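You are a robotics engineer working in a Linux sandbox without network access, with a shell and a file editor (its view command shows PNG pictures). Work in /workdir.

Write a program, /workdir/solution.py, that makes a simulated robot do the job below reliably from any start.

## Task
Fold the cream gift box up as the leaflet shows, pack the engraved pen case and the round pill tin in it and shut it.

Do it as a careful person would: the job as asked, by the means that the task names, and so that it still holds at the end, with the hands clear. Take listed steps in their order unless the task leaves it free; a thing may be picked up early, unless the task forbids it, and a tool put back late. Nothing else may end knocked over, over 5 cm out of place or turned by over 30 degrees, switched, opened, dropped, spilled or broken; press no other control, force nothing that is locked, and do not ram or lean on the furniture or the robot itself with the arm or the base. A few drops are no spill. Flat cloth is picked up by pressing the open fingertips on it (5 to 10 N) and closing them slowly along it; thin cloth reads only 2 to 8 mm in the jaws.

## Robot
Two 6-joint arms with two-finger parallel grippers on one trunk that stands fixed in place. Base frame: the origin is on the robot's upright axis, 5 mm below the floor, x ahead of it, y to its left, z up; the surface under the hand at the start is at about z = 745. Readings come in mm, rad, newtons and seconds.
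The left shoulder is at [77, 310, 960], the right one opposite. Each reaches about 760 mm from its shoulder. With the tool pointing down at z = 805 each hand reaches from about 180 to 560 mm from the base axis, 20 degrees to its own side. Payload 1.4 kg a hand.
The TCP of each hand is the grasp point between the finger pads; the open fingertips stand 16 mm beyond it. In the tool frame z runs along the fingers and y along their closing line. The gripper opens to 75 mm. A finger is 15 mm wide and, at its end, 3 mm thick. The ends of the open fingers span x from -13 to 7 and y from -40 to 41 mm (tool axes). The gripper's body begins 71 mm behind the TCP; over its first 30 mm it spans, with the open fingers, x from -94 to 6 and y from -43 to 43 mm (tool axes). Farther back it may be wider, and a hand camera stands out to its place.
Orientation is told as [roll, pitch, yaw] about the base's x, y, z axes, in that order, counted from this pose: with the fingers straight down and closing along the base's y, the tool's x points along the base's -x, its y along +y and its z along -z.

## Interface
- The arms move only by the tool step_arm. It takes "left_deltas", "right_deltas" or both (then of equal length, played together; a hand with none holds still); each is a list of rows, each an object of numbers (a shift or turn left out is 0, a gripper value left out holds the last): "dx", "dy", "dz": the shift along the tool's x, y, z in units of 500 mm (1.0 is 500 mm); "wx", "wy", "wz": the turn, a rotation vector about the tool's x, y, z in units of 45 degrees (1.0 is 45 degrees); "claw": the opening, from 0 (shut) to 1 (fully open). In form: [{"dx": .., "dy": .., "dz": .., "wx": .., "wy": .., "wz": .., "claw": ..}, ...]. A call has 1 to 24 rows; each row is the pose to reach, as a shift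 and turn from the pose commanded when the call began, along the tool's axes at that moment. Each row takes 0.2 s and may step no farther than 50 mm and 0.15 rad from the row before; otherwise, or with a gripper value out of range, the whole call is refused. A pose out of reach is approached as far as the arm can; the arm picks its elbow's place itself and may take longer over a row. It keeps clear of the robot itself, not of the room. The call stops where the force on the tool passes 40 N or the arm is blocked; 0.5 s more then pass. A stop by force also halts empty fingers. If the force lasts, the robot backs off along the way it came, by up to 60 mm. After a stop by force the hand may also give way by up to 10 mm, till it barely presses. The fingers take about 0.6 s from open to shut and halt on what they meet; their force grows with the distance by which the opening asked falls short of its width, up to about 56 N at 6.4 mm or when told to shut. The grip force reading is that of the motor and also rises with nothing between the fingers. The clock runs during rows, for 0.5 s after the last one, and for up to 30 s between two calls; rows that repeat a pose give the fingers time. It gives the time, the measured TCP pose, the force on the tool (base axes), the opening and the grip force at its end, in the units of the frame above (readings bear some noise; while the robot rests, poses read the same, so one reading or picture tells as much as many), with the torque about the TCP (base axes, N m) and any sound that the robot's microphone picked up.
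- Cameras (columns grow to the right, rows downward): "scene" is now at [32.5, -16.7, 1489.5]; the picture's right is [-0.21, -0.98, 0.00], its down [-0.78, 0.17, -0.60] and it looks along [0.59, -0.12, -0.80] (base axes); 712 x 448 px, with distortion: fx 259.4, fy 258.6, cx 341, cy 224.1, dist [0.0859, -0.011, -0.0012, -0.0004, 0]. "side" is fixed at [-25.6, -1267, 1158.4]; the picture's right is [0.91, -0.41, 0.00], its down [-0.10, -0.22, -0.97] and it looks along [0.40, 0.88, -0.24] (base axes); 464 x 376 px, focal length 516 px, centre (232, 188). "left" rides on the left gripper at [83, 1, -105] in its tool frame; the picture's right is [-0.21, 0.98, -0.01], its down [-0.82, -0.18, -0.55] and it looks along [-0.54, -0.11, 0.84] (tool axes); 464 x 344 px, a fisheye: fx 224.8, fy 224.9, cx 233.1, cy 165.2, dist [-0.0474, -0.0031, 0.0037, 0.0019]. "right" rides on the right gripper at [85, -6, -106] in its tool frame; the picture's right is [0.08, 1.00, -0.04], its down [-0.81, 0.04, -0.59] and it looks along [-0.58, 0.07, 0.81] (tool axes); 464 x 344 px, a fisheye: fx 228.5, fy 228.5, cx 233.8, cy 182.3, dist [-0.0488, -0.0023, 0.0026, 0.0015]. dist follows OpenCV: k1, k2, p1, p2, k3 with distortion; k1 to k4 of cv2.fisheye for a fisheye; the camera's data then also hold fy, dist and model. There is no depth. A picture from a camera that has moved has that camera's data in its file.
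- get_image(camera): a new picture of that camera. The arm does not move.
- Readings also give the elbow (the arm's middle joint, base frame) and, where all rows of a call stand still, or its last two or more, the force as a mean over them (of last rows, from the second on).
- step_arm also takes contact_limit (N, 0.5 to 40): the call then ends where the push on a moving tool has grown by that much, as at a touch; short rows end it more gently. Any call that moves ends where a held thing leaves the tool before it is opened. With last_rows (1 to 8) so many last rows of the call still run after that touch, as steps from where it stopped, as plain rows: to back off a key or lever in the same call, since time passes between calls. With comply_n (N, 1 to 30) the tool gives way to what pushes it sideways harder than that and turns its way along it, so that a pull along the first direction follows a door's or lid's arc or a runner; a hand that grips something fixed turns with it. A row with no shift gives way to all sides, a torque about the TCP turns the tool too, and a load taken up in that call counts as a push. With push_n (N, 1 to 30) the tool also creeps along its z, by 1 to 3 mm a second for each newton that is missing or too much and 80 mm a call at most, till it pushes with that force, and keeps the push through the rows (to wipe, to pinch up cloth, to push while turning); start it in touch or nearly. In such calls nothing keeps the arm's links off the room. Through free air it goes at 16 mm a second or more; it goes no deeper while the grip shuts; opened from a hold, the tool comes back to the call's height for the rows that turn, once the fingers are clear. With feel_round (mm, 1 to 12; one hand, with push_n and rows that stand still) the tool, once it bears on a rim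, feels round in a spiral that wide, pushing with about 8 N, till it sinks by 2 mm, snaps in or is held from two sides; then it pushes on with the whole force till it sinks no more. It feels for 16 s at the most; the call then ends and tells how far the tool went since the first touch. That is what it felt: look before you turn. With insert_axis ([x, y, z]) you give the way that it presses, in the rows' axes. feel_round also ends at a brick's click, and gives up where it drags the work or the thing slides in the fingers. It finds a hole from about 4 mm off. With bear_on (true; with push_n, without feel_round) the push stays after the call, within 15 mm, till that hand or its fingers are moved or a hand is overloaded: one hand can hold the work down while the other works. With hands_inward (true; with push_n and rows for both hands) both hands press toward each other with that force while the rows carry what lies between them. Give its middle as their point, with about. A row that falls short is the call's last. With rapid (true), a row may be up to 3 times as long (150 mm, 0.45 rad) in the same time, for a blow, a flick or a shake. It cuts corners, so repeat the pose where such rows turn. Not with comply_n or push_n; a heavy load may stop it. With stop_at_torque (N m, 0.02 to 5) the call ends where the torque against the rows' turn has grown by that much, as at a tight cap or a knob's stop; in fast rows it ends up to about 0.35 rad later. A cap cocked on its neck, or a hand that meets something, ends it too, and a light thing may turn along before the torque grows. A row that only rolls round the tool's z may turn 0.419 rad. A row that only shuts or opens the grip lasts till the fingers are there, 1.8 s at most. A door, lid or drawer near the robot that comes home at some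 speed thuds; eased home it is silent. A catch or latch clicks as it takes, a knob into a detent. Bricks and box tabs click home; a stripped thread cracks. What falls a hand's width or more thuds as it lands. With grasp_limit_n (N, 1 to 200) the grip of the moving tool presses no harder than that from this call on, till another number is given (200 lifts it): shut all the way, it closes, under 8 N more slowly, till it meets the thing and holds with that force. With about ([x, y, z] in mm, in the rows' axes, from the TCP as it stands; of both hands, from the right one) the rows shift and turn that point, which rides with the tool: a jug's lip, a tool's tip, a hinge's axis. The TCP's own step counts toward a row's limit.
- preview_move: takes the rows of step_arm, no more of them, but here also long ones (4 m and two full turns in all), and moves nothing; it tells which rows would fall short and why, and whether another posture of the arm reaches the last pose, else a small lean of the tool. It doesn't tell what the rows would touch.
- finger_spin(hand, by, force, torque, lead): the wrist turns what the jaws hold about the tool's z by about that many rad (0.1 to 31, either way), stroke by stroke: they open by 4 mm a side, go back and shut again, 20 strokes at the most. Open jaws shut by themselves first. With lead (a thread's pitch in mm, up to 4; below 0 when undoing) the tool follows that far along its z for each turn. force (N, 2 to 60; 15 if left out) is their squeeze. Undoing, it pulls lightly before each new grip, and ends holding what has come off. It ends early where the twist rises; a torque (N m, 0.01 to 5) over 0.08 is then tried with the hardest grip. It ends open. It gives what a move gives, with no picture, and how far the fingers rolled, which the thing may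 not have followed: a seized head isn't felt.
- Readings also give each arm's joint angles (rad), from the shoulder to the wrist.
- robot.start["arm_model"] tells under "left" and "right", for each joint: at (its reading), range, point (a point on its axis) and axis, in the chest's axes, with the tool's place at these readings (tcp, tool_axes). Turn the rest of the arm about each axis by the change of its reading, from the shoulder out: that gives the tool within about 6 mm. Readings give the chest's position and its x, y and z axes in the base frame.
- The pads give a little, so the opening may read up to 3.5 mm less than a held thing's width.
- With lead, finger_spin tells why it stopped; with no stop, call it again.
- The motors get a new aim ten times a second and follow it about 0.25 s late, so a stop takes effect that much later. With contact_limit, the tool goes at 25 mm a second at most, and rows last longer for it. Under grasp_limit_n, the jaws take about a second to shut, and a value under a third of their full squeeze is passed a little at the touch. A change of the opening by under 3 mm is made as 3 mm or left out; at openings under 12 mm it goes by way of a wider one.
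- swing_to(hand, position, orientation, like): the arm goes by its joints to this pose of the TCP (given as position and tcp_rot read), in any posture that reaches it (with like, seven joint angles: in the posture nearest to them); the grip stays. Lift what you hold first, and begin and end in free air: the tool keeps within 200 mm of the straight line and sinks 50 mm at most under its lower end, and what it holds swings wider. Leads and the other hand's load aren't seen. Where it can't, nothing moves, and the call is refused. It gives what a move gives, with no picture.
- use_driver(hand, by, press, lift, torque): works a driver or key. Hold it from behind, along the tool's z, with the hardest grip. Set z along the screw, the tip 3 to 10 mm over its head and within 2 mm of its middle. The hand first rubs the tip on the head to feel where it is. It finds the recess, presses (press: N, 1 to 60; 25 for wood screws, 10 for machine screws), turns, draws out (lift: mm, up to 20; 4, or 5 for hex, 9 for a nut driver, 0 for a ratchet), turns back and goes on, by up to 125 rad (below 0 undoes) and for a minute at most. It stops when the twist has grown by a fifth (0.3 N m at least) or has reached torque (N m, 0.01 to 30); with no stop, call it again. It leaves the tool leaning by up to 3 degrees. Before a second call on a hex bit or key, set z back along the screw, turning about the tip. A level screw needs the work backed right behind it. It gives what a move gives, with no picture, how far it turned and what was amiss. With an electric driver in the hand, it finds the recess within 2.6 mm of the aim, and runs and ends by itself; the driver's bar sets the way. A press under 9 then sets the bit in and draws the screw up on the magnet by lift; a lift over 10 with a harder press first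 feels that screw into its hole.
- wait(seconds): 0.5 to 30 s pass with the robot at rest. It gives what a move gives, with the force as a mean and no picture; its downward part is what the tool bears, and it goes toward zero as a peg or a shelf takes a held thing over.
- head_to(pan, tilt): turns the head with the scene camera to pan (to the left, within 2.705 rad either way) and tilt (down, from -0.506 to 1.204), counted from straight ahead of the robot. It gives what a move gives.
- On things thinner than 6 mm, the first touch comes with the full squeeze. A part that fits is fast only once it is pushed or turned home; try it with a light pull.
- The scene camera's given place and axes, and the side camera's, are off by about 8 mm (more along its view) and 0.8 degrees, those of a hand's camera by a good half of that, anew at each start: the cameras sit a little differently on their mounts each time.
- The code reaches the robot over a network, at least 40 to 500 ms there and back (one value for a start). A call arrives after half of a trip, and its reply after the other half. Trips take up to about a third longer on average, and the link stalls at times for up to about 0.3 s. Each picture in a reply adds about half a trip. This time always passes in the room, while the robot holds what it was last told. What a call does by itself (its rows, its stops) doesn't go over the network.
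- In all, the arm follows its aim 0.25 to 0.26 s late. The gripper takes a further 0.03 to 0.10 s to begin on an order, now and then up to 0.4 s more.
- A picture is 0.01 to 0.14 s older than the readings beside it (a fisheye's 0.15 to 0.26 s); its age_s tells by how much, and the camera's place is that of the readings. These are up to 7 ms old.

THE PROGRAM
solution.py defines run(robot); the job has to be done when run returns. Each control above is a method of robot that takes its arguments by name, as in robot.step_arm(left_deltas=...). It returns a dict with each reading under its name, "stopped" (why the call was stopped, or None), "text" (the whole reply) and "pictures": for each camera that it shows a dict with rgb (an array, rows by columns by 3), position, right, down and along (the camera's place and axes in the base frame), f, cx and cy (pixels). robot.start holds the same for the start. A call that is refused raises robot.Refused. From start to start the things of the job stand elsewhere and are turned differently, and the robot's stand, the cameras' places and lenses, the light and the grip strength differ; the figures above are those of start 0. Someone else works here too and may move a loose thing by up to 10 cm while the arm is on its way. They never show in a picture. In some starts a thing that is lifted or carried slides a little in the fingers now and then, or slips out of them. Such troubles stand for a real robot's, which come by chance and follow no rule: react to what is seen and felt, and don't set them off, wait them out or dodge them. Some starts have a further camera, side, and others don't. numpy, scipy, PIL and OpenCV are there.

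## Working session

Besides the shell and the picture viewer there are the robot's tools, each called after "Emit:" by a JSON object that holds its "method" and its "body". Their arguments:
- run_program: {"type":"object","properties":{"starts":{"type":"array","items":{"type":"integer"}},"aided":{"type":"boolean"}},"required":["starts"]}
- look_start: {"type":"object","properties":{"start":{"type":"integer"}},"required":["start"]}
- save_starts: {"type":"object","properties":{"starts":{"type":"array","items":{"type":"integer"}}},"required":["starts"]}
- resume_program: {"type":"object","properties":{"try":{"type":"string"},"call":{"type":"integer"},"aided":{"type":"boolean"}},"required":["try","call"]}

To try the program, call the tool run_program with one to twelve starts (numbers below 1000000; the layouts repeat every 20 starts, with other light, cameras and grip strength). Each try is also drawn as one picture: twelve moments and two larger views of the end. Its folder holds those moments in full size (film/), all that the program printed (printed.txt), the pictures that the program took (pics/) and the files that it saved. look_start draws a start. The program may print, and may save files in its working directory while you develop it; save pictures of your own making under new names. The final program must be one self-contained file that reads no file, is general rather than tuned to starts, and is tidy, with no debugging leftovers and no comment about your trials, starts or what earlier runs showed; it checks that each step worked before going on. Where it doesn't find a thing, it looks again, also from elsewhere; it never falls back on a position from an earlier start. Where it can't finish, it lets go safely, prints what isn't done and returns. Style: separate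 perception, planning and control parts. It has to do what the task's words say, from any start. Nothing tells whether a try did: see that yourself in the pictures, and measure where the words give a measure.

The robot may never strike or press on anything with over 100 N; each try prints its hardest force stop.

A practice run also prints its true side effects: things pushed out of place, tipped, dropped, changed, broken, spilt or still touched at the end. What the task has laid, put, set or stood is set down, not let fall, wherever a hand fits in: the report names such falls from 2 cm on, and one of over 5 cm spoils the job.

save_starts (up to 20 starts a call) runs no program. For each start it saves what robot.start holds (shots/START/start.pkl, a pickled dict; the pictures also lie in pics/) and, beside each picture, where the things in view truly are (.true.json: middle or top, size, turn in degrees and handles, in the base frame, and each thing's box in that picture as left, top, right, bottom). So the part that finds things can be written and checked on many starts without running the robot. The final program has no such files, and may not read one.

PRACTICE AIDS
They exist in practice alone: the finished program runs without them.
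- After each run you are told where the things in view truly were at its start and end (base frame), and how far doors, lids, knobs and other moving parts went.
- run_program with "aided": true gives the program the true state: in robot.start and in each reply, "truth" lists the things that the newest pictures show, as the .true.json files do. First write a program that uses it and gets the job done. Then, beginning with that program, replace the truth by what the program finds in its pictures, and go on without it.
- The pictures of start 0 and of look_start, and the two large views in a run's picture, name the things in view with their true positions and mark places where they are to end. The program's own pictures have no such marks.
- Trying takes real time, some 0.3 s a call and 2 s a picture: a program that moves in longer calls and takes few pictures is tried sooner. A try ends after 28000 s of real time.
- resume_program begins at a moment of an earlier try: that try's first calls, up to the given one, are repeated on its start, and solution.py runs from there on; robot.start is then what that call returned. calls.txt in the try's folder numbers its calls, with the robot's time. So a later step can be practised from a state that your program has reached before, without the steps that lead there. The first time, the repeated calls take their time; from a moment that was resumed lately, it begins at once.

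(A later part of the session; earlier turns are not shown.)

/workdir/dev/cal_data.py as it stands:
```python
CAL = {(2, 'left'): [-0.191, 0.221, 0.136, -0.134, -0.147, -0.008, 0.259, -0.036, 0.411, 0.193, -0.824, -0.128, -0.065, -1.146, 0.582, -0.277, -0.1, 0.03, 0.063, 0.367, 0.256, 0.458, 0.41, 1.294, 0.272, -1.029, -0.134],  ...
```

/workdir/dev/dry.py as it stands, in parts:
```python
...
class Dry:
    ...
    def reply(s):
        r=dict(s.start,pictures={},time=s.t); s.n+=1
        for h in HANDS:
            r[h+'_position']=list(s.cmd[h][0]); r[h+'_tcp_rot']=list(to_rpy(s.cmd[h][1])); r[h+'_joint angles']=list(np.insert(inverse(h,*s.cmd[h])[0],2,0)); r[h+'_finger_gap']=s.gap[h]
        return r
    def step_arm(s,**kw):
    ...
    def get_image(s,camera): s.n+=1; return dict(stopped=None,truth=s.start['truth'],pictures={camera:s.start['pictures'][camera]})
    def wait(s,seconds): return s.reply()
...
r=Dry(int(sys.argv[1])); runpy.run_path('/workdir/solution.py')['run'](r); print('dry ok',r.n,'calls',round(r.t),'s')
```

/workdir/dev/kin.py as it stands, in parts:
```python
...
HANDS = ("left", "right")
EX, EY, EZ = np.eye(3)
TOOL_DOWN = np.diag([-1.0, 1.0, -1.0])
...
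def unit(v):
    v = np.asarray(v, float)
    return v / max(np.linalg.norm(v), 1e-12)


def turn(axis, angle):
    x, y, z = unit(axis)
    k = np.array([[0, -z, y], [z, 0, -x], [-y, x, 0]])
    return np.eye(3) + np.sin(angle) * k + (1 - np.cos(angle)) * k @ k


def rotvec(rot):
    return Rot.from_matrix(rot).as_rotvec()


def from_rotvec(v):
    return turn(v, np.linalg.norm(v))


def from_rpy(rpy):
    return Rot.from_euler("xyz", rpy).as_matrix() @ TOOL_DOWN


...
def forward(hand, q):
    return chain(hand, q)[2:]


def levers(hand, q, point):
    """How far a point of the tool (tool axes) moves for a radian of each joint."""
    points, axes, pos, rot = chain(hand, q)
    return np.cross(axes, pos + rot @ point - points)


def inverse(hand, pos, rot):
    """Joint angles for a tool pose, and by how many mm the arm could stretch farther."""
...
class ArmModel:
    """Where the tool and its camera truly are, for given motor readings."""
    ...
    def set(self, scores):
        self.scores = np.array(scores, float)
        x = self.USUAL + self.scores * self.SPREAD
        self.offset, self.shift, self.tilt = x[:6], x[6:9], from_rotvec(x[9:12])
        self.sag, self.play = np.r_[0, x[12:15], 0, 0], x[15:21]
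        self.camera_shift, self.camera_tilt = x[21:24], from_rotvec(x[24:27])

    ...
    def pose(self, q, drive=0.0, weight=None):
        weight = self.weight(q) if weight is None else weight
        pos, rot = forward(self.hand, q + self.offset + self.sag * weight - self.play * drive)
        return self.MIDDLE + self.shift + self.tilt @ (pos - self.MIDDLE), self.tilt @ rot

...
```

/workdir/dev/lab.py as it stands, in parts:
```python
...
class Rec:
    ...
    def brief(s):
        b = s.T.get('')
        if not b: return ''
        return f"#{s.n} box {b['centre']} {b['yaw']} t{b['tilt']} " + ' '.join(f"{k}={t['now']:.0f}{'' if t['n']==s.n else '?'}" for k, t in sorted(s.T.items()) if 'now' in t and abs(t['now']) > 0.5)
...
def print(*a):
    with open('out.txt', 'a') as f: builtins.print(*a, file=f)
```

View /tmp/a.png

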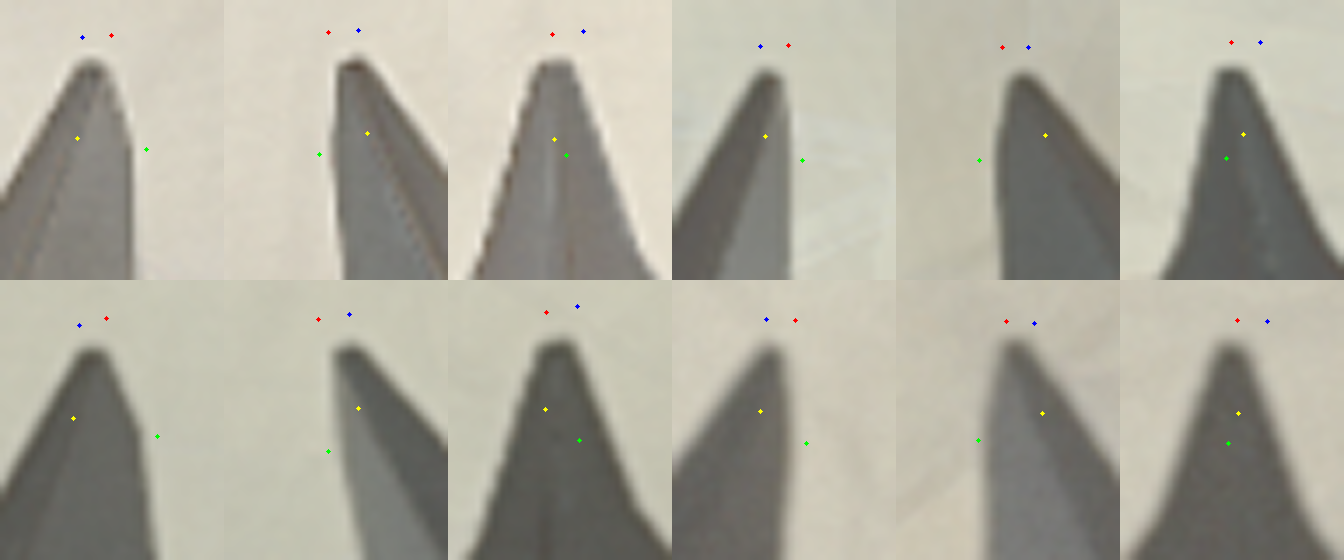

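```bash
cd /workdir; cat > dev/ctl.py <<'E'


TIP = np.array([0.0, 0.0, 16.0])
OPENING = 75.0


class Stopped(Exception):
    """A move was cut short."""


class Aim:
    """Where a hand is to be: the point between its fingertips, its axes, opening and push."""

    def __init__(self, tip, rot, gap=0.0, push=(0.0, 0.0, 0.0)):
        self.tip, self.rot = np.array(tip, float), rot
        self.gap, self.push = float(gap), np.array(push, float)

    def but(self, **changes):
        return Aim(**{**vars(self), **changes})

    def moved(self, shift):
        return self.but(tip=self.tip + shift)

    def toward(self, other, share):
        return Aim(self.tip + (other.tip - self.tip) * share,
                   self.rot @ from_rotvec(rotvec(self.rot.T @ other.rot) * share),
                   self.gap + (other.gap - self.gap) * share,
                   self.push + (other.push - self.push) * share)


class Arms:
    """Moves the fingertips along true paths, allowing for the joints' errors, friction and give."""

    STIFFNESS = np.array([80.0, 80.0, 80.0, 40.0, 10.0, 10.0]) * 1000
    FRICTION = np.array([0.0045, 0.014, 0.009, 0.007, 0.009, 0.008])
    DROOP = np.array([0.0, 0.0, 0.002, 0.0, 0.0, 0.0])

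    def __init__(self, robot):
        self.robot = robot
        self.model = {h: ArmModel(h) for h in HANDS}
        self.sent = {h: (np.array(robot.start[h + "_position"]), from_rpy(robot.start[h + "_tcp_rot"])) for h in HANDS}
        self.drive = {h: np.zeros(6) for h in HANDS}
        self.trim = {h: np.zeros(6) for h in HANDS}
        self.read(robot.start)
        self.aim = {h: self.at(h) for h in HANDS}

    def read(self, reply):
        self.reply = reply
        self.q = {h: np.delete(reply[h + "_joint angles"], 2) for h in HANDS}

    def strain(self, hand):
        return inverse(hand, *self.sent[hand])[0] - self.q[hand]

    def at(self, hand):
        pos, rot = self.model[hand].pose(self.q[hand], np.tanh(self.strain(hand) / 0.004))
        return Aim(pos + rot @ TIP, rot, np.clip(self.reply[hand + "_finger_gap"], 0, OPENING))

    def joints(self, hand, aim):
        return self.model[hand].joints(aim.tip - aim.rot @ TIP, aim.rot)[0]

    def _commands(self, hand, aims):
        before, out = self.joints(hand, self.aim[hand]), []
        for aim in aims:
            q = self.joints(hand, aim)
            self.drive[hand] = np.clip(self.drive[hand] + (q - before) / 0.002, -1, 1)
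            before = q
            q = q + self.drive[hand] * (self.FRICTION + self.model[hand].play) - self.DROOP + self.trim[hand]
            q = q + levers(hand, q, TIP) @ aim.push / self.STIFFNESS
            out.append((*forward(hand, q), aim.gap))
        self.aim[hand] = aims[-1]
        return out

    def move(self, ways, step=30.0, rest=0):
        """Plays the hands' lists of aims together; step is the longest row in mm."""
        ways = {h: list(w) if isinstance(w, (list, tuple)) else [w] for h, w in ways.items()}
        legs = max(map(len, ways.values()))
        ways = {h: [self.aim[h]] + w + w[-1:] * (legs - len(w)) for h, w in ways.items()}
        aims = {h: [] for h in ways}
        for i in range(legs):
            count = int(np.ceil(max(max(np.linalg.norm(w[i + 1].tip - w[i].tip) / step, 1,
                                        np.linalg.norm(rotvec(w[i].rot.T @ w[i + 1].rot)) / min(0.1, step / 100),
                                        abs(w[i + 1].gap - w[i].gap) / 25,
                                        np.linalg.norm(w[i + 1].push - w[i].push) / 2.5) for w in ways.values())))
            for h, w in ways.items():
                aims[h] += [w[i].toward(w[i + 1], (k + 1) / count) for k in range(count)]
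        rows = {h: self._commands(h, a + a[-1:] * rest) for h, a in aims.items()}
        for first in range(0, max(map(len, rows.values())), 24):
            call = {h + "_deltas": self._relative(h, r[first:first + 24]) for h, r in rows.items()}
            self.read(self.robot.step_arm(**call))
            if self.reply["stopped"]:
                print('STOPPED', self.reply["stopped"])
                for h in ways:
                    self.sent[h] = forward(h, self.q[h])
                    self.aim[h] = self.at(h).but(gap=self.aim[h].gap)
                return

    def _relative(self, hand, commands):
        pos0, rot0 = self.sent[hand]
        self.sent[hand] = commands[-1][:2]
        names = ("dx", "dy", "dz", "wx", "wy", "wz", "claw")
        return [dict(zip(names, map(float, [*rot0.T @ (pos - pos0) / 500, *rotvec(rot0.T @ rot) / (np.pi / 4),
                                            np.clip(gap / OPENING, 0, 1)]))) for pos, rot, gap in commands]


def pointing(z, y):
    z = unit(z)
    y = unit(y - z * np.dot(y, z))
    return np.column_stack([np.cross(y, z), y, z])
E
cat > dev/box0.py <<'E'
d = np.radians
class TB:
    def __init__(s, robot, dims, o, yaw):
        s.robot = robot; s.W, s.D, s.H = dims; s.o = np.array(o, float); s.R = turn(EZ, yaw)
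    def update(s):
        T = s.robot.T; b = T['']; s.o[:2] = b['centre'][:2]; y = d(b['yaw'] + 180)
        P = np.array([T[k]['pivot'] for k in ('flap', 'lid', 'back', 'front', 'top', 'inner') if k in T and T[k]['n'] == s.robot.n] + [b['centre']])[:, :2]
        if np.ptp(P[:, 1]) > 150:
            v = np.linalg.svd(P - P.mean(0))[2][0]; v *= np.sign(v @ [-np.sin(y), np.cos(y)]); y = np.arctan2(-v[0], v[1])
        s.R = turn(EZ, y)
    def p(s, u, v, z=0): return s.o + s.R @ [u, v, z]
    def loc(s, p): return s.R.T @ (p - s.o)
def setup(robot, s, dims, o, yaw):
    global A, B, show
    robot = Rec(robot); A = Arms(robot); B = TB(robot, dims, o, yaw)
    for h in HANDS: A.model[h].set(CAL[s, h]); A.aim[h] = A.at(h)
    robot.state = lambda: (dict(A.sent), {h: vars(A.aim[h]) for h in HANDS}, dict(A.drive))
    if 'RESUME' in globals():
        A.sent, aims, A.drive = pickle.loads(RESUME); A.aim = {h: Aim(**aims[h]) for h in HANDS}; B.update()
    def show(t='', hs=HANDS):
        snd = [l for l in A.reply['text'].split('\n') if 'sound' in l or 'click' in l]
        print(t, robot.brief(), *[f"| {h[0]} {B.loc(A.at(h).tip)} e{B.R.T@(A.at(h).tip - A.aim[h].tip)} s{(A.strain(h)*1000).astype(int)} F{(B.R.T@A.reply[h+'_ft_force']).round()}" for h in hs], *snd)
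    return robot
E
cat > dev/e2.py <<'E'
def run(robot):
    robot = setup(robot, 2, (196, 163, 47), (381, 112, 738.6), d(11.7)); W, D, H = B.W, B.D, B.H; B.update()
    vh = -(D / 2 + H + D - 10); L = H - 9; r = ['right']
    Rl = B.R @ pointing([0, -np.sin(d(30)), -np.cos(d(30))], np.array([.7, .7, 0]))
    Rr = B.R @ pointing([0, np.sin(d(30)), -np.cos(d(30))], EY)
    A.move(dict(left=Aim(B.p(0, vh + 80, 30), Rl), right=Aim(B.p(0, vh - L - 20, 30), Rr)))
    robot.get_image(camera='right'); show()
    for z in (12, 6, 0, -5):
        A.move(dict(left=Aim(B.p(0, vh + 80, z + 3), Rl), right=Aim(B.p(0, vh - L - 20, z), Rr)), step=4); show(z)
    A.move(dict(left=A.at('left').but(push=[0, 0, -8], gap=0))); show('press')
    zt = B.loc(A.at('right').tip)[2]
    for v in (-10, -5, 0, 5):
        A.move(dict(right=Aim(B.p(0, vh - L + v, zt - 1), Rr)), step=3); show(('in', v), r)
    def arc(a, r): return Aim(B.p(0, vh - r * np.cos(d(a)), zt + r * np.sin(d(a))), Rr)
    for a in (8, 16, 25, 35, 45):
        A.move(dict(right=arc(a, L - 5)), step=3); show(('arc', a), r)
    robot.get_image(camera='right')
    prev = 45
    for top in (45, 70, 90, 110, 130):
        A.move(dict(right=[arc(a, L - 5) for a in np.linspace(prev, top, 8)]), step=5); show(('arc', top), r)
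        prev = 5
        A.move(dict(right=[arc(a, L - 5) for a in np.linspace(top, prev, 8)]), step=8); show('back', [])
    robot.wait(seconds=10); show('wait')
    robot.get_image(camera='right')
E
cat > dev/mk <<'E'
cd /workdir; cat dev/kin.py dev/cam.py dev/ctl.py dev/lab.py dev/cal_data.py dev/box0.py dev/$1.py > solution.py
E
bash dev/mk e2; python3 dev/dry.py 2
```

```text
dry ok 29 calls 53 s
```

Emit:
{"method": "run_program", "body": {"starts": [2], "aided": true}}

```text
start 2: the program ran to its end; ended at 75 s after 29 calls; force stops 0; side effects: gift box lid is still touched; picture: runs/009_start2/film.png
truly, at the start (base frame, mm): cream gift box middle [381.0, 112.0, 740.0], turned -168.0 degrees; engraved pen case middle [459.0, -290.0, 749.0], turned 173.0 degrees; cream gift box inside top [381.0, 110.0, 742.0], turned -168.0 degrees; round pill tin middle [393.0, 386.0, 748.0], turned 4.0 degrees; cream gift box wall top middle [354.0, 241.0, 740.0], turned to -0.0 degrees (shut 90.0, open 0.0); cream gift box front wall middle [360.0, 215.0, 740.0], turned to -0.0 degrees (shut 90.0, open 0.0); cream gift box inner wall middle [349.0, 267.0, 740.0], turned to 0.0 degrees (shut 90.0, open 0.0); cream gift box left front ear middle [478.0, 242.0, 740.0], turned to -0.0 degrees (shut 90.0, open 0.0); cream gift box right front ear middle [240.0, 193.0, 740.0], turned to -0.0 degrees (shut 90.0, open 0.0); cream gift box left side middle [500.0, 136.0, 740.0], turned to 0.0 degrees (shut 90.0, open 0.0); cream gift box right side middle [262.0, 88.0, 740.0], turned to 0.0 degrees (shut 90.0, open 0.0); cream gift box back wall middle [402.0, 9.0, 740.0], turned to -0.0 degrees (shut 90.0, open 0.0); cream gift box left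 back ear middle [521.0, 34.0, 740.0], turned to 0.0 degrees (shut 90.0, open 0.0); cream gift box right back ear middle [283.0, -15.0, 740.0], turned to 0.0 degrees (shut 90.0, open 0.0); cream gift box lid flap middle [441.0, -182.0, 740.0], turned to 0.0 degrees (shut 90.0, open 0.0); cream gift box lid middle [422.0, -89.0, 740.0], turned to 0.0 degrees (shut 90.0, open 0.0)
truly, at the end (base frame, mm): cream gift box middle [381.0, 112.0, 740.0], turned -168.0 degrees; engraved pen case middle [364.0, -284.0, 749.0], turned 173.0 degrees; cream gift box inside top [381.0, 110.0, 742.0], turned -168.0 degrees; round pill tin middle [393.0, 386.0, 748.0], turned 4.0 degrees; cream gift box lid middle [422.0, -89.0, 740.0], turned to 0.0 degrees (shut 90.0, open 0.0); cream gift box lid flap middle [441.0, -182.0, 740.0], turned to 0.0 degrees (shut 90.0, open 0.0); cream gift box back wall middle [402.0, 9.0, 740.0], turned to -0.0 degrees (shut 90.0, open 0.0); cream gift box right lid wing middle [313.0, -114.0, 740.0], turned to 0.0 degrees (shut 90.0, open 0.0); cream gift box left lid wing middle [532.0, -70.0, 740.0], turned to 0.0 degrees (shut 90.0, open 0.0); cream gift box right back ear middle [283.0, -15.0, 740.0], turned to -0.0 degrees (shut 90.0, open 0.0); cream gift box left back ear middle [521.0, 34.0, 740.0], turned to -0.0 degrees (shut 90.0, open 0.0); cream gift box right side middle [262.0, 88.0, 740.0], turned to 0.0 degrees (shut 90.0, open 0.0); cream gift box left side middle [500.0, 136.0, 740.0], turned to -0.0 degrees (shut 90.0, open 0.0); cream gift box front wall middle [360.0, 215.0, 740.0], turned to -0.0 degrees (shut 90.0, open 0.0); cream gift box leaflet middle [735.0, -84.0, 871.0], turned -84.0 degrees; cream gift box right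 front ear middle [240.0, 193.0, 740.0], turned to 0.0 degrees (shut 90.0, open 0.0)
truly, parts that move: cream gift box wall top turns from 90 (shut) to 0 (open) degrees: -0 at the start, -0 to -0 on the way, -0 at the end; cream gift box front wall turns from 90 (shut) to 0 (open) degrees: -0 at the start, -0 to -0 on the way, -0 at the end; cream gift box inner wall turns from 90 (shut) to 0 (open) degrees: 0 at the start, 0 to 0 on the way, 0 at the end; cream gift box left front ear turns from 90 (shut) to 0 (open) degrees: -0 at the start, -0 to -0 on the way, -0 at the end; cream gift box right front ear turns from 90 (shut) to 0 (open) degrees: -0 at the start, -0 to -0 on the way, 0 at the end; cream gift box left side turns from 90 (shut) to 0 (open) degrees: 0 at the start, 0 to 0 on the way, -0 at the end; cream gift box right side turns from 90 (shut) to 0 (open) degrees: 0 at the start, 0 to 0 on the way, 0 at the end; cream gift box back wall turns from 90 (shut) to 0 (open) degrees: -0 at the start, -0 to -0 on the way, -0 at the end
```

```bash
cd /workdir; sed -E 's/ +/ /g; s/\.0([], ])/\1/g' $(bash dev/last)/out.txt
```

```text
 #2 box [381, 112, 740] -168 t0 | l [ -2.8 -205.2 31.3] e[-2.8 -3.7 1.3] s[ 0 13 -6 -5 -5 -10] F[ 2. -1. 0.] | r [ 0.5 -338.1 29.4] e[ 0.5 1.4 -0.6] s[ 1 19 -19 5 -12 4] F[-8. 0. 1.]
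12 #3 box [381, 112, 740] -168 t0 | l [ -3.8 -203.2 16.1] e[-3.8 -1.7 1.1] s[ 0 18 1 -5 -4 -6] F[0. 2. 1.] | r [ -2.5 -336.5 11.8] e[-2.5 3. -0.2] s[ 1 15 0 -8 -7 4] F[0. 0. 1.]
6 #4 box [381, 112, 740] -168 t0 | l [ -4.1 -202.7 9.1] e[-4.1 -1.2 0.1] s[ 1 16 2 -6 -4 -6] F[-0. 3. 2.] | r [ -2.1 -336.6 5.7] e[-2.1 2.9 -0.3] s[ 1 14 2 -9 -7 4] F[-1. -1. 2.]
0 #5 box [381, 112, 740] -168 t0 | l [ -3.3 -203.5 4.3] e[-3.3 -2. 1.3] s[ 1 18 2 -3 -3 -6] F[-2. 1. 1.] | r [ -2.1 -336.5 0.2] e[-2.1 3. 0.2] s[ 1 14 4 -11 -7 4] F[-1. -1. 1.]
-5 #6 box [381, 112, 740] -168 t0 | l [ -3.5 -203.1 3.3] e[-3.5 -1.6 5.3] s[ 1 26 4 -15 -3 -5] F[-1. 0. 4.] | r [ -1.6 -336.6 -1.2] e[-1.6 2.9 3.8] s[ 1 22 5 -19 -7 4] F[-1. 1. 4.]
press #7 box [381, 112, 740] -168 t0 | l [ -4.1 -202.5 2.1] e[-0.7 0.6 -1.2] s[ 3 36 31 21 31 -9] F[ 1. -2. 8.] | r [ -1.2 -336.7 -0.5] e[-1.2 2.8 4.5] s[ 1 24 5 -19 -7 4] F[-1. 0. 3.]
('in', -10) #8 box [381, 112, 740] -168 t0 | r [ 0.1 -331. -0.4] e[ 0.1 -1.5 1.1] s[ 6 -15 16 -18 -11 16] F[ 3. -1. -0.]
('in', -5) #9 box [381, 112, 740] -168 t0 | r [ 1.3 -328.8 -0.5] e[ 1.3 -4.3 1. ] s[ 12 -13 13 -11 -12 14] F[ 5. -2. 2.]
('in', 0) #10 box [381, 112, 740] -168 t0 | r [ 1.7 -324.5 -0.6] e[ 1.7 -5. 0.9] s[ 13 -16 20 -17 -15 15] F[ 5. -3. 0.]
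('in', 5) #11 box [381, 112, 740] -168 t0 | r [ 2.2 -320.5 -0.7] e[ 2.2 -6. 0.8] s[ 14 -14 16 -12 -18 14] F[ 3. -4. 1.]
('arc', 8) #12 box [381, 112, 740] -168 t0 | r [ -0.2 -318.5 1.4] e[-0.2 -4.3 -2.7] s[ 11 -19 5 7 -19 11] F[ 1. -2. -0.]
('arc', 16) #13 box [381, 112, 740] -168 t0 | r [ -1.1 -313.8 6.9] e[-1.1 -0.6 -1.7] s[ 3 -17 5 4 -19 8] F[ 4. -1. -1.]
('arc', 25) #14 box [381, 112, 740] -168 t0 | r [ -1.7 -311.7 11.1] e[-1.7 -0.2 -2.4] s[ 3 -16 2 9 -17 6] F[ 4. -0. -2.]
('arc', 35) #15 box [381, 112, 740] -168 t0 | r [ -1. -307.3 16.4] e[-1. 1.2 -2. ] s[ 0 -16 4 9 -18 5] F[ 4. -1. -2.]
('arc', 45) #16 box [381, 112, 740] -168 t0 | r [ -1.8 -304.6 20.8] e[-1.8 0.3 -2.1] s[ 2 -14 1 11 -18 4] F[ 1. -2. -0.]
('arc', 45) #18 box [381, 112, 740] -168 t0 | r [ -1.8 -304.6 20.8] e[-1.8 0.3 -2.1] s[ 2 -14 1 11 -18 4] F[ 4. -1. -1.]
back #19 box [381, 112, 740] -168 t0 
('arc', 70) #20 box [381, 112, 740] -168 t0 | r [ -0.5 -291.8 29.6] e[-0.5 1. -0.9] s[ 3 -14 3 -2 -6 10] F[ 5. -1. -2.]
back #21 box [381, 112, 740] -168 t0 
('arc', 90) #22 box [381, 112, 740] -168 t0 | r [ -1.6 -280.8 30.9] e[-1.6 0.7 -1.6] s[ 3 -13 0 -1 -12 0] F[ 5. -2. -2.]
back #23 box [381, 112, 740] -168 t0 
('arc', 110) #24 box [381, 112, 740] -168 t0 | r [ -0.4 -271. 28.9] e[-0.4 -0.8 -1.6] s[ 6 -16 4 -2 -9 9] F[ 3. 0. -1.]
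back #25 box [381, 112, 740] -168 t0 
('arc', 130) #26 box [381, 112, 740] -168 t0 | r [ 0.2 -259.3 24.5] e[ 0.2 1. -0.3] s[ 3 15 3 0 -8 10] F[ 1. -0. 1.]
back #27 box [381, 112, 740] -168 t0 
wait #28 box [381, 112, 740] -168 t0 | l [ -3.5 -202.2 2.1] e[-0.1 1. -1.2] s[ 4 36 31 21 31 -9] F[ 3. -2. 8.] | r [ 1.6 -314.9 3.1] e[ 1.6 -0.5 0.7] s[-3 13 -6 -6 11 -7] F[-2. 1. 2.]
```

```bash
cd /workdir; cat > dev/e2.py <<'E'
def run(robot):
    robot = setup(robot, 2, (196, 163, 47), (381, 112, 738.6), d(11.7)); W, D, H = B.W, B.D, B.H; B.update()
    vh = -(D / 2 + H + D - 10); L = H - 9; r = ['right']
    Rl = B.R @ pointing([0, -np.sin(d(30)), -np.cos(d(30))], np.array([.7, .7, 0]))
    A.move(dict(left=Aim(B.p(0, vh + 90, 30), Rl), right=Aim(B.p(0, vh - L - 20, 50), B.R @ pointing([0, .5, -.86], EY))))
    robot.get_image(camera='right')
    A.move(dict(left=[Aim(B.p(0, vh + 90, 3), Rl), Aim(B.p(0, vh + 90, 3), Rl, 0, [0, 0, -15])]), step=5); show('press', ['left'])
    def arc(a, r): return Aim(B.p(0, vh - r * np.cos(d(a)), r * np.sin(d(a))), Rr)
    good = None
    for tilt, spin, deep in ((30, 0, 8), (30, 0, 14), (10, 0, 8), (10, 0, 14), (50, 0, 8), (50, 0, 14), (15, -90, 8), (30, -90, 8), (30, -90, 14), (30, 0, 22)):
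        B.update()
        Rr = B.R @ pointing([0, np.sin(d(tilt)), -np.cos(d(tilt))], EY) @ turn(EZ, -d(spin))
        lead = 6 if spin else 2
        A.move(dict(right=Aim(B.p(0, vh - L - lead - 8, 15), Rr)))
        z0 = 8 * np.sin(d(tilt)) if spin else 1
        A.move(dict(right=[Aim(B.p(0, vh - L - lead - 8, z0 - 2), Rr), Aim(B.p(0, vh - L - lead + deep, z0 - 2), Rr)]), step=4); show((tilt, spin, deep), r)
        A.move(dict(right=A.aim['right'].moved([0, 0, 14])), step=2); show('   up', r)
        if robot.T['flap']['now'] > 6: good = good or (Rr, lead, deep, z0)
        A.move(dict(right=Aim(B.p(0, vh - L - lead - 8, 8), Rr)), step=6)
    if not good: return
    Rr, lead, deep, z0 = good; B.update()
    A.move(dict(right=Aim(B.p(0, vh - L - lead - 8, 15), Rr))); show('again', [])
    A.move(dict(right=[Aim(B.p(0, vh - L - lead - 8, z0 - 2), Rr), Aim(B.p(0, vh - L - lead + deep, z0 - 2), Rr), Aim(B.p(0, vh - L - lead + deep + 3, z0 + 14), Rr)]), step=3)
    prev = 30
    for top in (35, 50, 70, 90, 110, 130):
        A.move(dict(right=[arc(a, L - 8) for a in np.linspace(prev, top, 8)]), step=5); show(('arc', top), r)
        prev = 5
        A.move(dict(right=[arc(a, L - 8) for a in np.linspace(top, prev, 8)]), step=8); show('back', [])
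    robot.wait(seconds=10); show('wait', [])
    robot.get_image(camera='right')
E
bash dev/mk e2; python3 dev/dry.py 2; cat > dev/out <<'E'
for r in $(bash /workdir/dev/last ${1:-1}); do echo "== $(basename $r)"; sed -E 's/ +/ /g; s/\.0?([], ])/\1/g; s/\[ /[/g' $r/out.txt; done
E
```

```text
dry ok 43 calls 85 s
```

Emit:
{"method": "run_program", "body": {"starts": [2], "aided": true}}

```text
start 2: the program ran to its end; ended at 100 s after 43 calls; force stops 0; side effects: gift box lid is still touched; picture: runs/010_start2/film.png
truly, at the start (base frame, mm): cream gift box middle [381.0, 112.0, 740.0], turned -168.0 degrees; engraved pen case middle [459.0, -290.0, 749.0], turned 173.0 degrees; cream gift box inside top [381.0, 110.0, 742.0], turned -168.0 degrees; round pill tin middle [393.0, 386.0, 748.0], turned 4.0 degrees; cream gift box wall top middle [354.0, 241.0, 740.0], turned to -0.0 degrees (shut 90.0, open 0.0); cream gift box front wall middle [360.0, 215.0, 740.0], turned to -0.0 degrees (shut 90.0, open 0.0); cream gift box inner wall middle [349.0, 267.0, 740.0], turned to 0.0 degrees (shut 90.0, open 0.0); cream gift box left front ear middle [478.0, 242.0, 740.0], turned to -0.0 degrees (shut 90.0, open 0.0); cream gift box right front ear middle [240.0, 193.0, 740.0], turned to -0.0 degrees (shut 90.0, open 0.0); cream gift box left side middle [500.0, 136.0, 740.0], turned to 0.0 degrees (shut 90.0, open 0.0); cream gift box right side middle [262.0, 88.0, 740.0], turned to 0.0 degrees (shut 90.0, open 0.0); cream gift box back wall middle [402.0, 9.0, 740.0], turned to -0.0 degrees (shut 90.0, open 0.0); cream gift box left back ear middle [521.0, 34.0, 740.0], turned to 0.0 degrees (shut 90.0, open 0.0); cream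 gift box right back ear middle [283.0, -15.0, 740.0], turned to 0.0 degrees (shut 90.0, open 0.0); cream gift box lid flap middle [441.0, -182.0, 740.0], turned to 0.0 degrees (shut 90.0, open 0.0); cream gift box lid middle [422.0, -89.0, 740.0], turned to 0.0 degrees (shut 90.0, open 0.0)
truly, at the end (base frame, mm): cream gift box middle [381.0, 112.0, 740.0], turned -168.0 degrees; engraved pen case middle [459.0, -282.0, 749.0], turned 176.0 degrees; cream gift box inside top [381.0, 110.0, 742.0], turned -168.0 degrees; round pill tin middle [393.0, 386.0, 748.0], turned 4.0 degrees; cream gift box lid middle [422.0, -89.0, 740.0], turned to 0.0 degrees (shut 90.0, open 0.0); cream gift box lid flap middle [441.0, -183.0, 740.0], turned to 0.0 degrees (shut 90.0, open 0.0); cream gift box back wall middle [402.0, 9.0, 740.0], turned to -0.0 degrees (shut 90.0, open 0.0); cream gift box right lid wing middle [313.0, -114.0, 740.0], turned to 0.0 degrees (shut 90.0, open 0.0); cream gift box left lid wing middle [532.0, -70.0, 740.0], turned to 0.0 degrees (shut 90.0, open 0.0); cream gift box right back ear middle [283.0, -15.0, 740.0], turned to -0.0 degrees (shut 90.0, open 0.0); cream gift box left back ear middle [521.0, 34.0, 740.0], turned to -0.0 degrees (shut 90.0, open 0.0); cream gift box right side middle [262.0, 88.0, 740.0], turned to 0.0 degrees (shut 90.0, open 0.0); cream gift box left side middle [500.0, 136.0, 740.0], turned to -0.0 degrees (shut 90.0, open 0.0); cream gift box front wall middle [360.0, 215.0, 740.0], turned to 0.0 degrees (shut 90.0, open 0.0); cream gift box leaflet middle [735.0, -84.0, 871.0], turned -84.0 degrees; cream gift box right front ear middle [240.0, 193.0, 740.0], turned to 0.0 degrees (shut 90.0, open 0.0)
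truly, parts that move: cream gift box wall top turns from 90 (shut) to 0 (open) degrees: -0 at the start, -0 to -0 on the way, 0 at the end; cream gift box front wall turns from 90 (shut) to 0 (open) degrees: -0 at the start, -0 to -0 on the way, 0 at the end; cream gift box inner wall turns from 90 (shut) to 0 (open) degrees: 0 at the start, 0 to 0 on the way, 0 at the end; cream gift box left front ear turns from 90 (shut) to 0 (open) degrees: -0 at the start, -0 to -0 on the way, -0 at the end; cream gift box right front ear turns from 90 (shut) to 0 (open) degrees: -0 at the start, -0 to -0 on the way, 0 at the end; cream gift box left side turns from 90 (shut) to 0 (open) degrees: 0 at the start, 0 to 0 on the way, -0 at the end; cream gift box right side turns from 90 (shut) to 0 (open) degrees: 0 at the start, 0 to 0 on the way, 0 at the end; cream gift box back wall turns from 90 (shut) to 0 (open) degrees: -0 at the start, -0 to -0 on the way, -0 at the end
```

```bash
cd /workdir; bash dev/out
```

```text
== 010_start2
press #3 box [381, 112, 740] -168 t0 | l [-2.5 -190.5 -0.1] e[-2.5 1 -3.1] s[2 105 49 20 75 -23] F[2 2 18]
(30, 0, 8) #5 box [381, 112, 740] -168 t0 | r [1.5 -319.6 -0.7] e[1.5 -6.1 0.3] s[16 -15 14 -11 -15 13] F[3 -4 -1]
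 up #6 box [381, 112, 740] -168 t0 | r [-1.8 -312.3 11.9] e[-1.8 1.2 -1.1] s[0 -15 -9 1 -21 3] F[-0 1 -2]
(30, 0, 14) #9 box [381, 112, 740] -168 t0 | r [1 -319.1 -0.7] e[1 -11.6 0.3] s[26 -12 14 -15 -25 21] F[4 -5 -0]
 up #10 box [381, 112, 740] -168 t0 | r [-0 -305.6 12.8] e[-0 1.9 -0.2] s[0 -13 -9 6 -16 7] F[0 -0 -1]
(10, 0, 8) #13 box [381, 112, 740] -168 t0 | r [-0 -321.3 -1.2] e[-0 -7.8 -0.2] s[9 -5 7 -8 -21 11] F[2 -3 2]
 up #14 box [381, 112, 740] -168 t0 flap=1 | r [-0.4 -317.3 9.8] e[-0.4 -3.8 -3.2] s[3 -24 -3 3 -14 9] F[0 -1 -3]
(10, 0, 14) #17 box [381, 112, 740] -168 t0 | r [-0.2 -320.1 -1.3] e[-0.2 -12.6 -0.3] s[19 -9 6 -9 -25 19] F[-0 -3 -0]
 up #18 box [381, 112, 740] -168 t0 flap=1 | r [-0.8 -310.8 11.1] e[-0.8 -3.3 -1.9] s[3 -18 -9 5 -13 9] F[-0 1 -2]
(50, 0, 8) #21 box [381, 112, 740] -168 t0 flap=1 | r [2.2 -319.9 0.6] e[2.2 -6.4 1.6] s[18 -7 6 -3 -11 10] F[4 -5 -0]
 up #22 box [381, 112, 740] -168 t0 flap=1 | r [-2.6 -313.7 9 ] e[-2.6 -0.2 -4 ] s[4 -22 5 6 -15 11] F[0 -1 -1]
(50, 0, 14) #25 box [381, 112, 740] -168 t0 flap=1 | r [1.5 -318.8 -0 ] e[1.5 -11.3 1 ] s[28 -13 19 -19 -20 20] F[3 -6 -1]
 up #26 box [381, 112, 740] -168 t0 | r [-5.2 -304.7 8.1] e[-5.2 2.8 -4.9] s[0 -23 1 3 -19 9] F[1 -0 -2]
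(15, -90, 8) #29 box [381, 112, 740] -168 t0 | r [0.8 -322.1 0.3] e[0.8 -4.6 0.2] s[13 -15 14 -13 -6 7] F[3 -4 1]
 up #30 box [381, 112, 740] -168 t0 | r [-0.7 -318 12 ] e[-0.7 -0.5 -2.1] s[4 -19 -8 4 -6 3] F[2 -1 -2]
(30, -90, 8) #33 box [381, 112, 740] -168 t0 | r [4 -321.2 4.7] e[4 -3.7 2.7] s[12 -10 15 -7 -7 8] F[3 -4 2]
 up #34 box [381, 112, 740] -168 t0 | r [-1.1 -316.9 15.4] e[-1.1 0.6 -0.6] s[5 -16 3 4 -7 2] F[2 -2 -3]
(30, -90, 14) #37 box [381, 112, 740] -168 t0 | r [2.7 -314.8 4 ] e[2.7 -3.3 2 ] s[10 -9 12 -7 -11 8] F[3 -2 -0]
 up #38 box [381, 112, 740] -168 t0 | r [-2.6 -310.4 14.5] e[-2.6 1.1 -1.5] s[3 -15 0 5 -11 4] F[1 -0 -2]
(30, 0, 22) #41 box [381, 112, 740] -168 t0 | r [2 -318.5 -0.8] e[2 -19 0.2] s[35 -6 11 -12 -47 22] F[3 -6 0]
 up #42 box [381, 112, 740] -168 t0 | r [-1.2 -298.4 11.2] e[-1.2 1.1 -1.8] s[1 -19 -6 2 -16 8] F[-4 0 -2]
```

```bash
cd /workdir; python3 - <<'E'
s=open('dev/e2.py').read()
i=s.index('    good = None')
s=s[:i]+'''    for tilt, gap, N in ((10, 0, 2), (10, 40, 3), (-5, 0, 4), (10, 0, 5), (30, 0, 7), (10, 40, 8), (20, 0, 11), (10, 40, 15)):
        B.update()
        Rr = B.R @ pointing([0, np.sin(d(tilt)), -np.cos(d(tilt))], EY); sh = Rr[:, 1] * gap / 2
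        G = lambda a: a.but(gap=gap).moved(sh)
        lead = 0 if gap else 2
        A.move(dict(right=G(Aim(B.p(0, vh - L - lead - 8, 15), Rr))))
        A.move(dict(right=[G(Aim(B.p(0, vh - L - lead - 8, -1), Rr)), G(Aim(B.p(0, vh - L - lead, -1), Rr, 0, B.R @ [0, N, -1]))]), step=4); show((tilt, gap, N), r)
        out = []
        for k in range(7):
            A.move(dict(right=A.aim['right'].moved([0, 0, 2.5]).but(push=B.R @ [0, N, min(k * .7, 2)])), step=1.3)
            p = B.loc(A.at('right').tip - sh); out.append((round(p[1] - vh + L), round(p[2], 1).item(), robot.T['flap']['now'], robot.T['lid']['now']))
            if out[-1][0] > 10: break
        print(out); show('  ', r)
        if robot.T['flap']['now'] > 10: break
        A.move(dict(right=G(Aim(B.p(0, vh - L - lead - 8, 10), Rr))), step=6)
    else: return
    prev = robot.T['flap']['now']
    for top in (35, 50, 70, 90, 110, 130):
        A.move(dict(right=[G(arc(a, L - 8)) for a in np.linspace(prev, top, 8)]), step=5); show(('arc', top), r)
        prev = 5
        A.move(dict(right=[G(arc(a, L - 8)) for a in np.linspace(top, prev, 8)]), step=8); show('back', [])
    robot.wait(seconds=10); show('wait', [])
    robot.get_image(camera='right')
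'''
open('dev/e2.py','w').write(s)
E
bash dev/mk e2; python3 dev/dry.py 2
```

```text
dry ok 35 calls 54 s
```

Emit:
{"method": "run_program", "body": {"starts": [2], "aided": true}}

```text
start 2: the program ran to its end; ended at 99 s after 56 calls; force stops 0; side effects: gift box lid is still touched; picture: runs/011_start2/film.png
truly, at the start (base frame, mm): cream gift box middle [381.0, 112.0, 740.0], turned -168.0 degrees; engraved pen case middle [459.0, -290.0, 749.0], turned 173.0 degrees; cream gift box inside top [381.0, 110.0, 742.0], turned -168.0 degrees; round pill tin middle [393.0, 386.0, 748.0], turned 4.0 degrees; cream gift box wall top middle [354.0, 241.0, 740.0], turned to -0.0 degrees (shut 90.0, open 0.0); cream gift box front wall middle [360.0, 215.0, 740.0], turned to -0.0 degrees (shut 90.0, open 0.0); cream gift box inner wall middle [349.0, 267.0, 740.0], turned to 0.0 degrees (shut 90.0, open 0.0); cream gift box left front ear middle [478.0, 242.0, 740.0], turned to -0.0 degrees (shut 90.0, open 0.0); cream gift box right front ear middle [240.0, 193.0, 740.0], turned to -0.0 degrees (shut 90.0, open 0.0); cream gift box left side middle [500.0, 136.0, 740.0], turned to 0.0 degrees (shut 90.0, open 0.0); cream gift box right side middle [262.0, 88.0, 740.0], turned to 0.0 degrees (shut 90.0, open 0.0); cream gift box back wall middle [402.0, 9.0, 740.0], turned to -0.0 degrees (shut 90.0, open 0.0); cream gift box left back ear middle [521.0, 34.0, 740.0], turned to 0.0 degrees (shut 90.0, open 0.0); cream gift box right back ear middle [283.0, -15.0, 740.0], turned to 0.0 degrees (shut 90.0, open 0.0); cream gift box lid flap middle [441.0, -182.0, 740.0], turned to 0.0 degrees (shut 90.0, open 0.0); cream gift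 box lid middle [422.0, -89.0, 740.0], turned to 0.0 degrees (shut 90.0, open 0.0)
truly, at the end (base frame, mm): cream gift box middle [381.0, 112.0, 740.0], turned -168.0 degrees; engraved pen case middle [459.0, -290.0, 749.0], turned 173.0 degrees; cream gift box inside top [381.0, 110.0, 742.0], turned -168.0 degrees; round pill tin middle [393.0, 386.0, 748.0], turned 4.0 degrees; cream gift box lid flap middle [441.0, -182.0, 740.0], turned to 0.0 degrees (shut 90.0, open 0.0); cream gift box lid middle [422.0, -89.0, 740.0], turned to 0.0 degrees (shut 90.0, open 0.0); cream gift box back wall middle [402.0, 9.0, 740.0], turned to -0.0 degrees (shut 90.0, open 0.0); cream gift box right lid wing middle [313.0, -114.0, 740.0], turned to 0.0 degrees (shut 90.0, open 0.0); cream gift box left lid wing middle [532.0, -70.0, 740.0], turned to 0.0 degrees (shut 90.0, open 0.0); cream gift box right back ear middle [283.0, -15.0, 740.0], turned to -0.0 degrees (shut 90.0, open 0.0); cream gift box left back ear middle [521.0, 34.0, 740.0], turned to -0.0 degrees (shut 90.0, open 0.0); cream gift box right side middle [262.0, 88.0, 740.0], turned to 0.0 degrees (shut 90.0, open 0.0); cream gift box left side middle [500.0, 136.0, 740.0], turned to -0.0 degrees (shut 90.0, open 0.0); cream gift box front wall middle [360.0, 215.0, 740.0], turned to -0.0 degrees (shut 90.0, open 0.0); cream gift box leaflet middle [735.0, -84.0, 871.0], turned -84.0 degrees; cream gift box right front ear middle [240.0, 193.0, 740.0], turned to 0.0 degrees (shut 90.0, open 0.0)
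truly, parts that move: cream gift box wall top turns from 90 (shut) to 0 (open) degrees: -0 at the start, -0 to -0 on the way, -0 at the end; cream gift box front wall turns from 90 (shut) to 0 (open) degrees: -0 at the start, -0 to -0 on the way, -0 at the end; cream gift box inner wall turns from 90 (shut) to 0 (open) degrees: 0 at the start, 0 to 0 on the way, 0 at the end; cream gift box left front ear turns from 90 (shut) to 0 (open) degrees: -0 at the start, -0 to -0 on the way, -0 at the end; cream gift box right front ear turns from 90 (shut) to 0 (open) degrees: -0 at the start, -0 to -0 on the way, 0 at the end; cream gift box left side turns from 90 (shut) to 0 (open) degrees: 0 at the start, 0 to 0 on the way, -0 at the end; cream gift box right side turns from 90 (shut) to 0 (open) degrees: 0 at the start, 0 to 0 on the way, 0 at the end; cream gift box back wall turns from 90 (shut) to 0 (open) degrees: -0 at the start, -0 to -0 on the way, -0 at the end
```

```bash
cd /workdir; bash dev/out
```

```text
== 011_start2
press #3 box [381, 112, 740] -168 t0 | l [-5 -190.9 -0.6] e[-5 0.6 -3.6] s[0 107 44 22 72 -23] F[1 3 18]
(10, 0, 2) #5 box [381, 112, 740] -168 t0 | r [0.1 -320.2 -1.1] e[0.1 1.3 -0.1] s[11 8 4 -2 -23 9] F[-3 -3 1]
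[(-1, -0.8, 0, 0.0), (4, 2.6, 0.9, 0.0), (6, 9.7, 0.9, 0.0), (6, 12.8, 0.9, 0.0), (6, 15.2, 0.9, 0.0), (7, 17.4, 0.9, 0.0), (7, 21.3, 0.9, 0.0)]
 #12 box [381, 112, 740] -168 t0 flap=1 | r [3 -312.9 21.3] e[3 8.6 4.8] s[4 -20 -1 -1 -10 1] F[-0 -0 -2]
(10, 40, 3) #15 box [381, 112, 740] -168 t0 flap=1 | r [-2.6 -298.7 2.2] e[-2.6 1.1 -0.3] s[18 12 8 -16 -37 17] F[-2 -3 2]
[(1, -0, 1, 0.0), (2, 2.6, 4.9, 0.0), (13, 9.8, 0.6, 0.0)]
 #18 box [381, 112, 740] -168 t0 flap=1 | r [-1.1 -286.4 13.3] e[-1.1 13.4 3.3] s[3 -17 -12 0 -15 10] F[5 0 -4]
(-5, 0, 4) #21 box [381, 112, 740] -168 t0 | r [-0.5 -320.4 -1.3] e[-0.5 1.1 -0.3] s[25 20 -17 8 -53 26] F[-2 -5 1]
[(-1, 0.8, 2.9, 0.0), (-1, 2.1, 4.4, 0.0), (15, 10.3, 0.7, 0.0)]
 #24 box [381, 112, 740] -168 t0 flap=1 | r [1.5 -304.2 10.3] e[1.5 17.3 3.8] s[3 -11 -13 5 -14 12] F[0 0 -2]
(10, 0, 5) #27 box [381, 112, 740] -168 t0 | r [0 -318.5 0.1] e[0 3 1.1] s[32 10 3 -1 -71 29] F[1 -6 1]
[(1, 0.1, 0.4, 0.0), (27, 5.6, 0.8, 0.0)]
 #29 box [381, 112, 740] -168 t0 flap=1 | r [-2 -292.6 5.6] e[-2 28.9 1.6] s[-1 -21 -6 7 -22 13] F[2 0 -2]
(30, 0, 7) #32 box [381, 112, 740] -168 t0 | r [-1.4 -287 8.5] e[-1.4 34.5 9.5] s[0 -5 7 -6 -9 11] F[2 -1 -2]
[(33, 9.4, 0, 0.0)]
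 #33 box [381, 112, 740] -168 t0 | r [-6.9 -286.3 9.4] e[-6.9 35.2 7.9] s[0 -16 -4 0 -10 5] F[0 -1 -1]
(10, 40, 8) #36 box [381, 112, 740] -168 t0 | r [-0.3 -296 2.4] e[-0.3 3.8 -0 ] s[41 14 5 -6 -114 32] F[-2 -8 3]
[(5, -0, 0.2, 0.0), (5, 2, 3.8, 0.0), (4, 4.1, 6.5, 0.0), (5, 7.3, 10.5, 0.0), (40, 18.4, 0, 0.0)]
 #41 box [381, 112, 740] -168 t0 | r [-2.1 -259.5 21.9] e[-2.1 40.3 6.9] s[0 -22 -11 5 -22 11] F[-1 -0 -2]
(20, 0, 11) #44 box [381, 112, 740] -168 t0 | r [-3.2 -267.3 12.1] e[-3.2 54.2 13.1] s[2 -7 8 -5 -14 8] F[3 -1 -1]
[(54, 14, 0, 0.0)]
 #45 box [381, 112, 740] -168 t0 | r [-5.8 -265.5 14 ] e[-5.8 56 12.5] s[2 -16 0 4 -11 2] F[4 -1 -1]
(10, 40, 15) #48 box [381, 112, 740] -168 t0 | r [0.9 -292.8 2.7] e[0.9 7 0.2] s[73 9 11 -10 -227 62] F[-3 -16 4]
[(7, 0.3, 0, 0.0), (7, 1.8, 2.2, 0.0), (7, 1.4, 2.2, 0.0), (7, 1.4, 2.2, 0.0), (7, 1.4, 2.2, 0.0), (7, 1.4, 2.2, 0.0), (7, 1.4, 2.2, 0.0)]
 #55 box [381, 112, 740] -168 t0 flap=2 | r [0.6 -292.8 4.9] e[0.6 7 -15.1] s[75 -60 -24 47 -236 64] F[3 -13 -4]
```

```bash
cd /workdir; cat >> dev/box0.py <<'E'
def felt(h):
    """force that the tip exerts (box axes), from the joints' strain"""
    J = levers(h, A.q[h], TIP); w = 1 / (A.FRICTION * A.STIFFNESS)
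    return B.R.T @ np.linalg.lstsq(J * w[:, None], (A.strain(h) - A.drive[h] * A.FRICTION + A.DROOP) * A.STIFFNESS * w, rcond=None)[0]
E
cat > dev/e4.py <<'E'
def run(robot):
    robot = setup(robot, 2, (196, 163, 47), (381, 112, 738.6), d(11.7)); W, D, H = B.W, B.D, B.H; B.update()
    vh = -(D / 2 + H + D - 10); L = H - 9; r = ['right']; gap = 50
    Rl = B.R @ pointing([0, -np.sin(d(30)), -np.cos(d(30))], np.array([.7, .7, 0]))
    def F(v, z, tilt, push=(0, 0, 0), roll=0, u=0):
        R = B.R @ turn(EX, d(tilt)) @ turn(EY, d(roll)) @ TOOL_DOWN
        return Aim(B.p(u, vh - L + v, z) - R @ [6 if roll < 0 else -8 if roll else 0, -gap / 2, 0], R, gap, B.R @ push)
    A.move(dict(left=Aim(B.p(0, vh + 130, 30), Rl), right=F(-10, 50, 10)))
    robot.get_image(camera='right')
    A.move(dict(left=[Aim(B.p(0, vh + 130, 3), Rl), Aim(B.p(0, vh + 130, 3), Rl, 0, [0, 0, -18])]), step=5)
    def arc(a, r): return F(L - r * np.cos(d(a)), r * np.sin(d(a)), 40)
    for t0, roll, dn, N in ((2, 0, 2, 5), (2, -20, 2, 5), (-3, -20, 3, 9), (5, 20, 3, 9), (3, 0, 5, 14)):
        B.update()
        A.move(dict(right=F(-8, 15, t0, roll=roll)))
        A.move(dict(right=[F(-8, -1, t0, roll=roll), F(0, 0, t0, (0, N / 2, -dn), roll), F(0, 0, t0, (0, N, -dn), roll)]), step=4)
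        out = []
        for t in (t0, 12, 22, 32, 42):
            A.move(dict(right=F(0, 2.5 * np.sin(d(t)), t, (0, N, -dn * (1 - t / 42)), roll)), step=3)
            p = B.R.T @ (A.at('right').tip - F(0, 0, t, roll=roll).tip); out.append((t, round(p[1]), round(p[2], 1).item(), robot.T['flap']['now']))
            if p[1] > 14: break
        else:
            for z in (4, 7, 10, 14):
                A.move(dict(right=F(0, z, t, (0, N, 1), roll)), step=2)
                p = B.R.T @ (A.at('right').tip - F(0, 0, t, roll=roll).tip); out.append((round(p[1]), round(p[2], 1).item(), robot.T['flap']['now'], str(felt('right')[1:])))
                if p[1] > 14: break
        print((t0, roll, dn, N), *out)
        if robot.T['flap']['now'] > 10: break
        A.move(dict(right=F(-8, 12, 30, roll=roll)), step=8)
    else:
        for v0, z in ((-45, 0), (5, 3)):
            A.move(dict(right=F(v0, 15, 15, u=60))); A.move(dict(right=F(v0, z, 15, (0, 0, -5), u=60)), step=4)
            for v in (15, 25, 35): A.move(dict(right=F(v0 + v, z, 15, (0, 0, -5), u=60)), step=3); print('slide', z, B.R.T @ (A.at('right').tip - A.aim['right'].tip), felt('right'))
            A.move(dict(right=F(v0 + 20, 15, 15, u=60)))
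        return
    prev = robot.T['flap']['now']; robot.get_image(camera='right'); gap = 75
    for top in (35, 50, 70, 90, 110, 130):
        A.move(dict(right=[arc(a, L - 10) for a in np.linspace(prev, top, 8)]), step=5); show(('arc', top, str(felt('right'))), r)
        prev = 10
        A.move(dict(right=[arc(a, L - 10) for a in np.linspace(top, prev, 8)]), step=8); show('back', [])
    robot.wait(seconds=10); show('wait', [])
    robot.get_image(camera='right')
E
bash dev/mk e4; python3 dev/dry.py 2
```

```text
dry ok 35 calls 60 s
```

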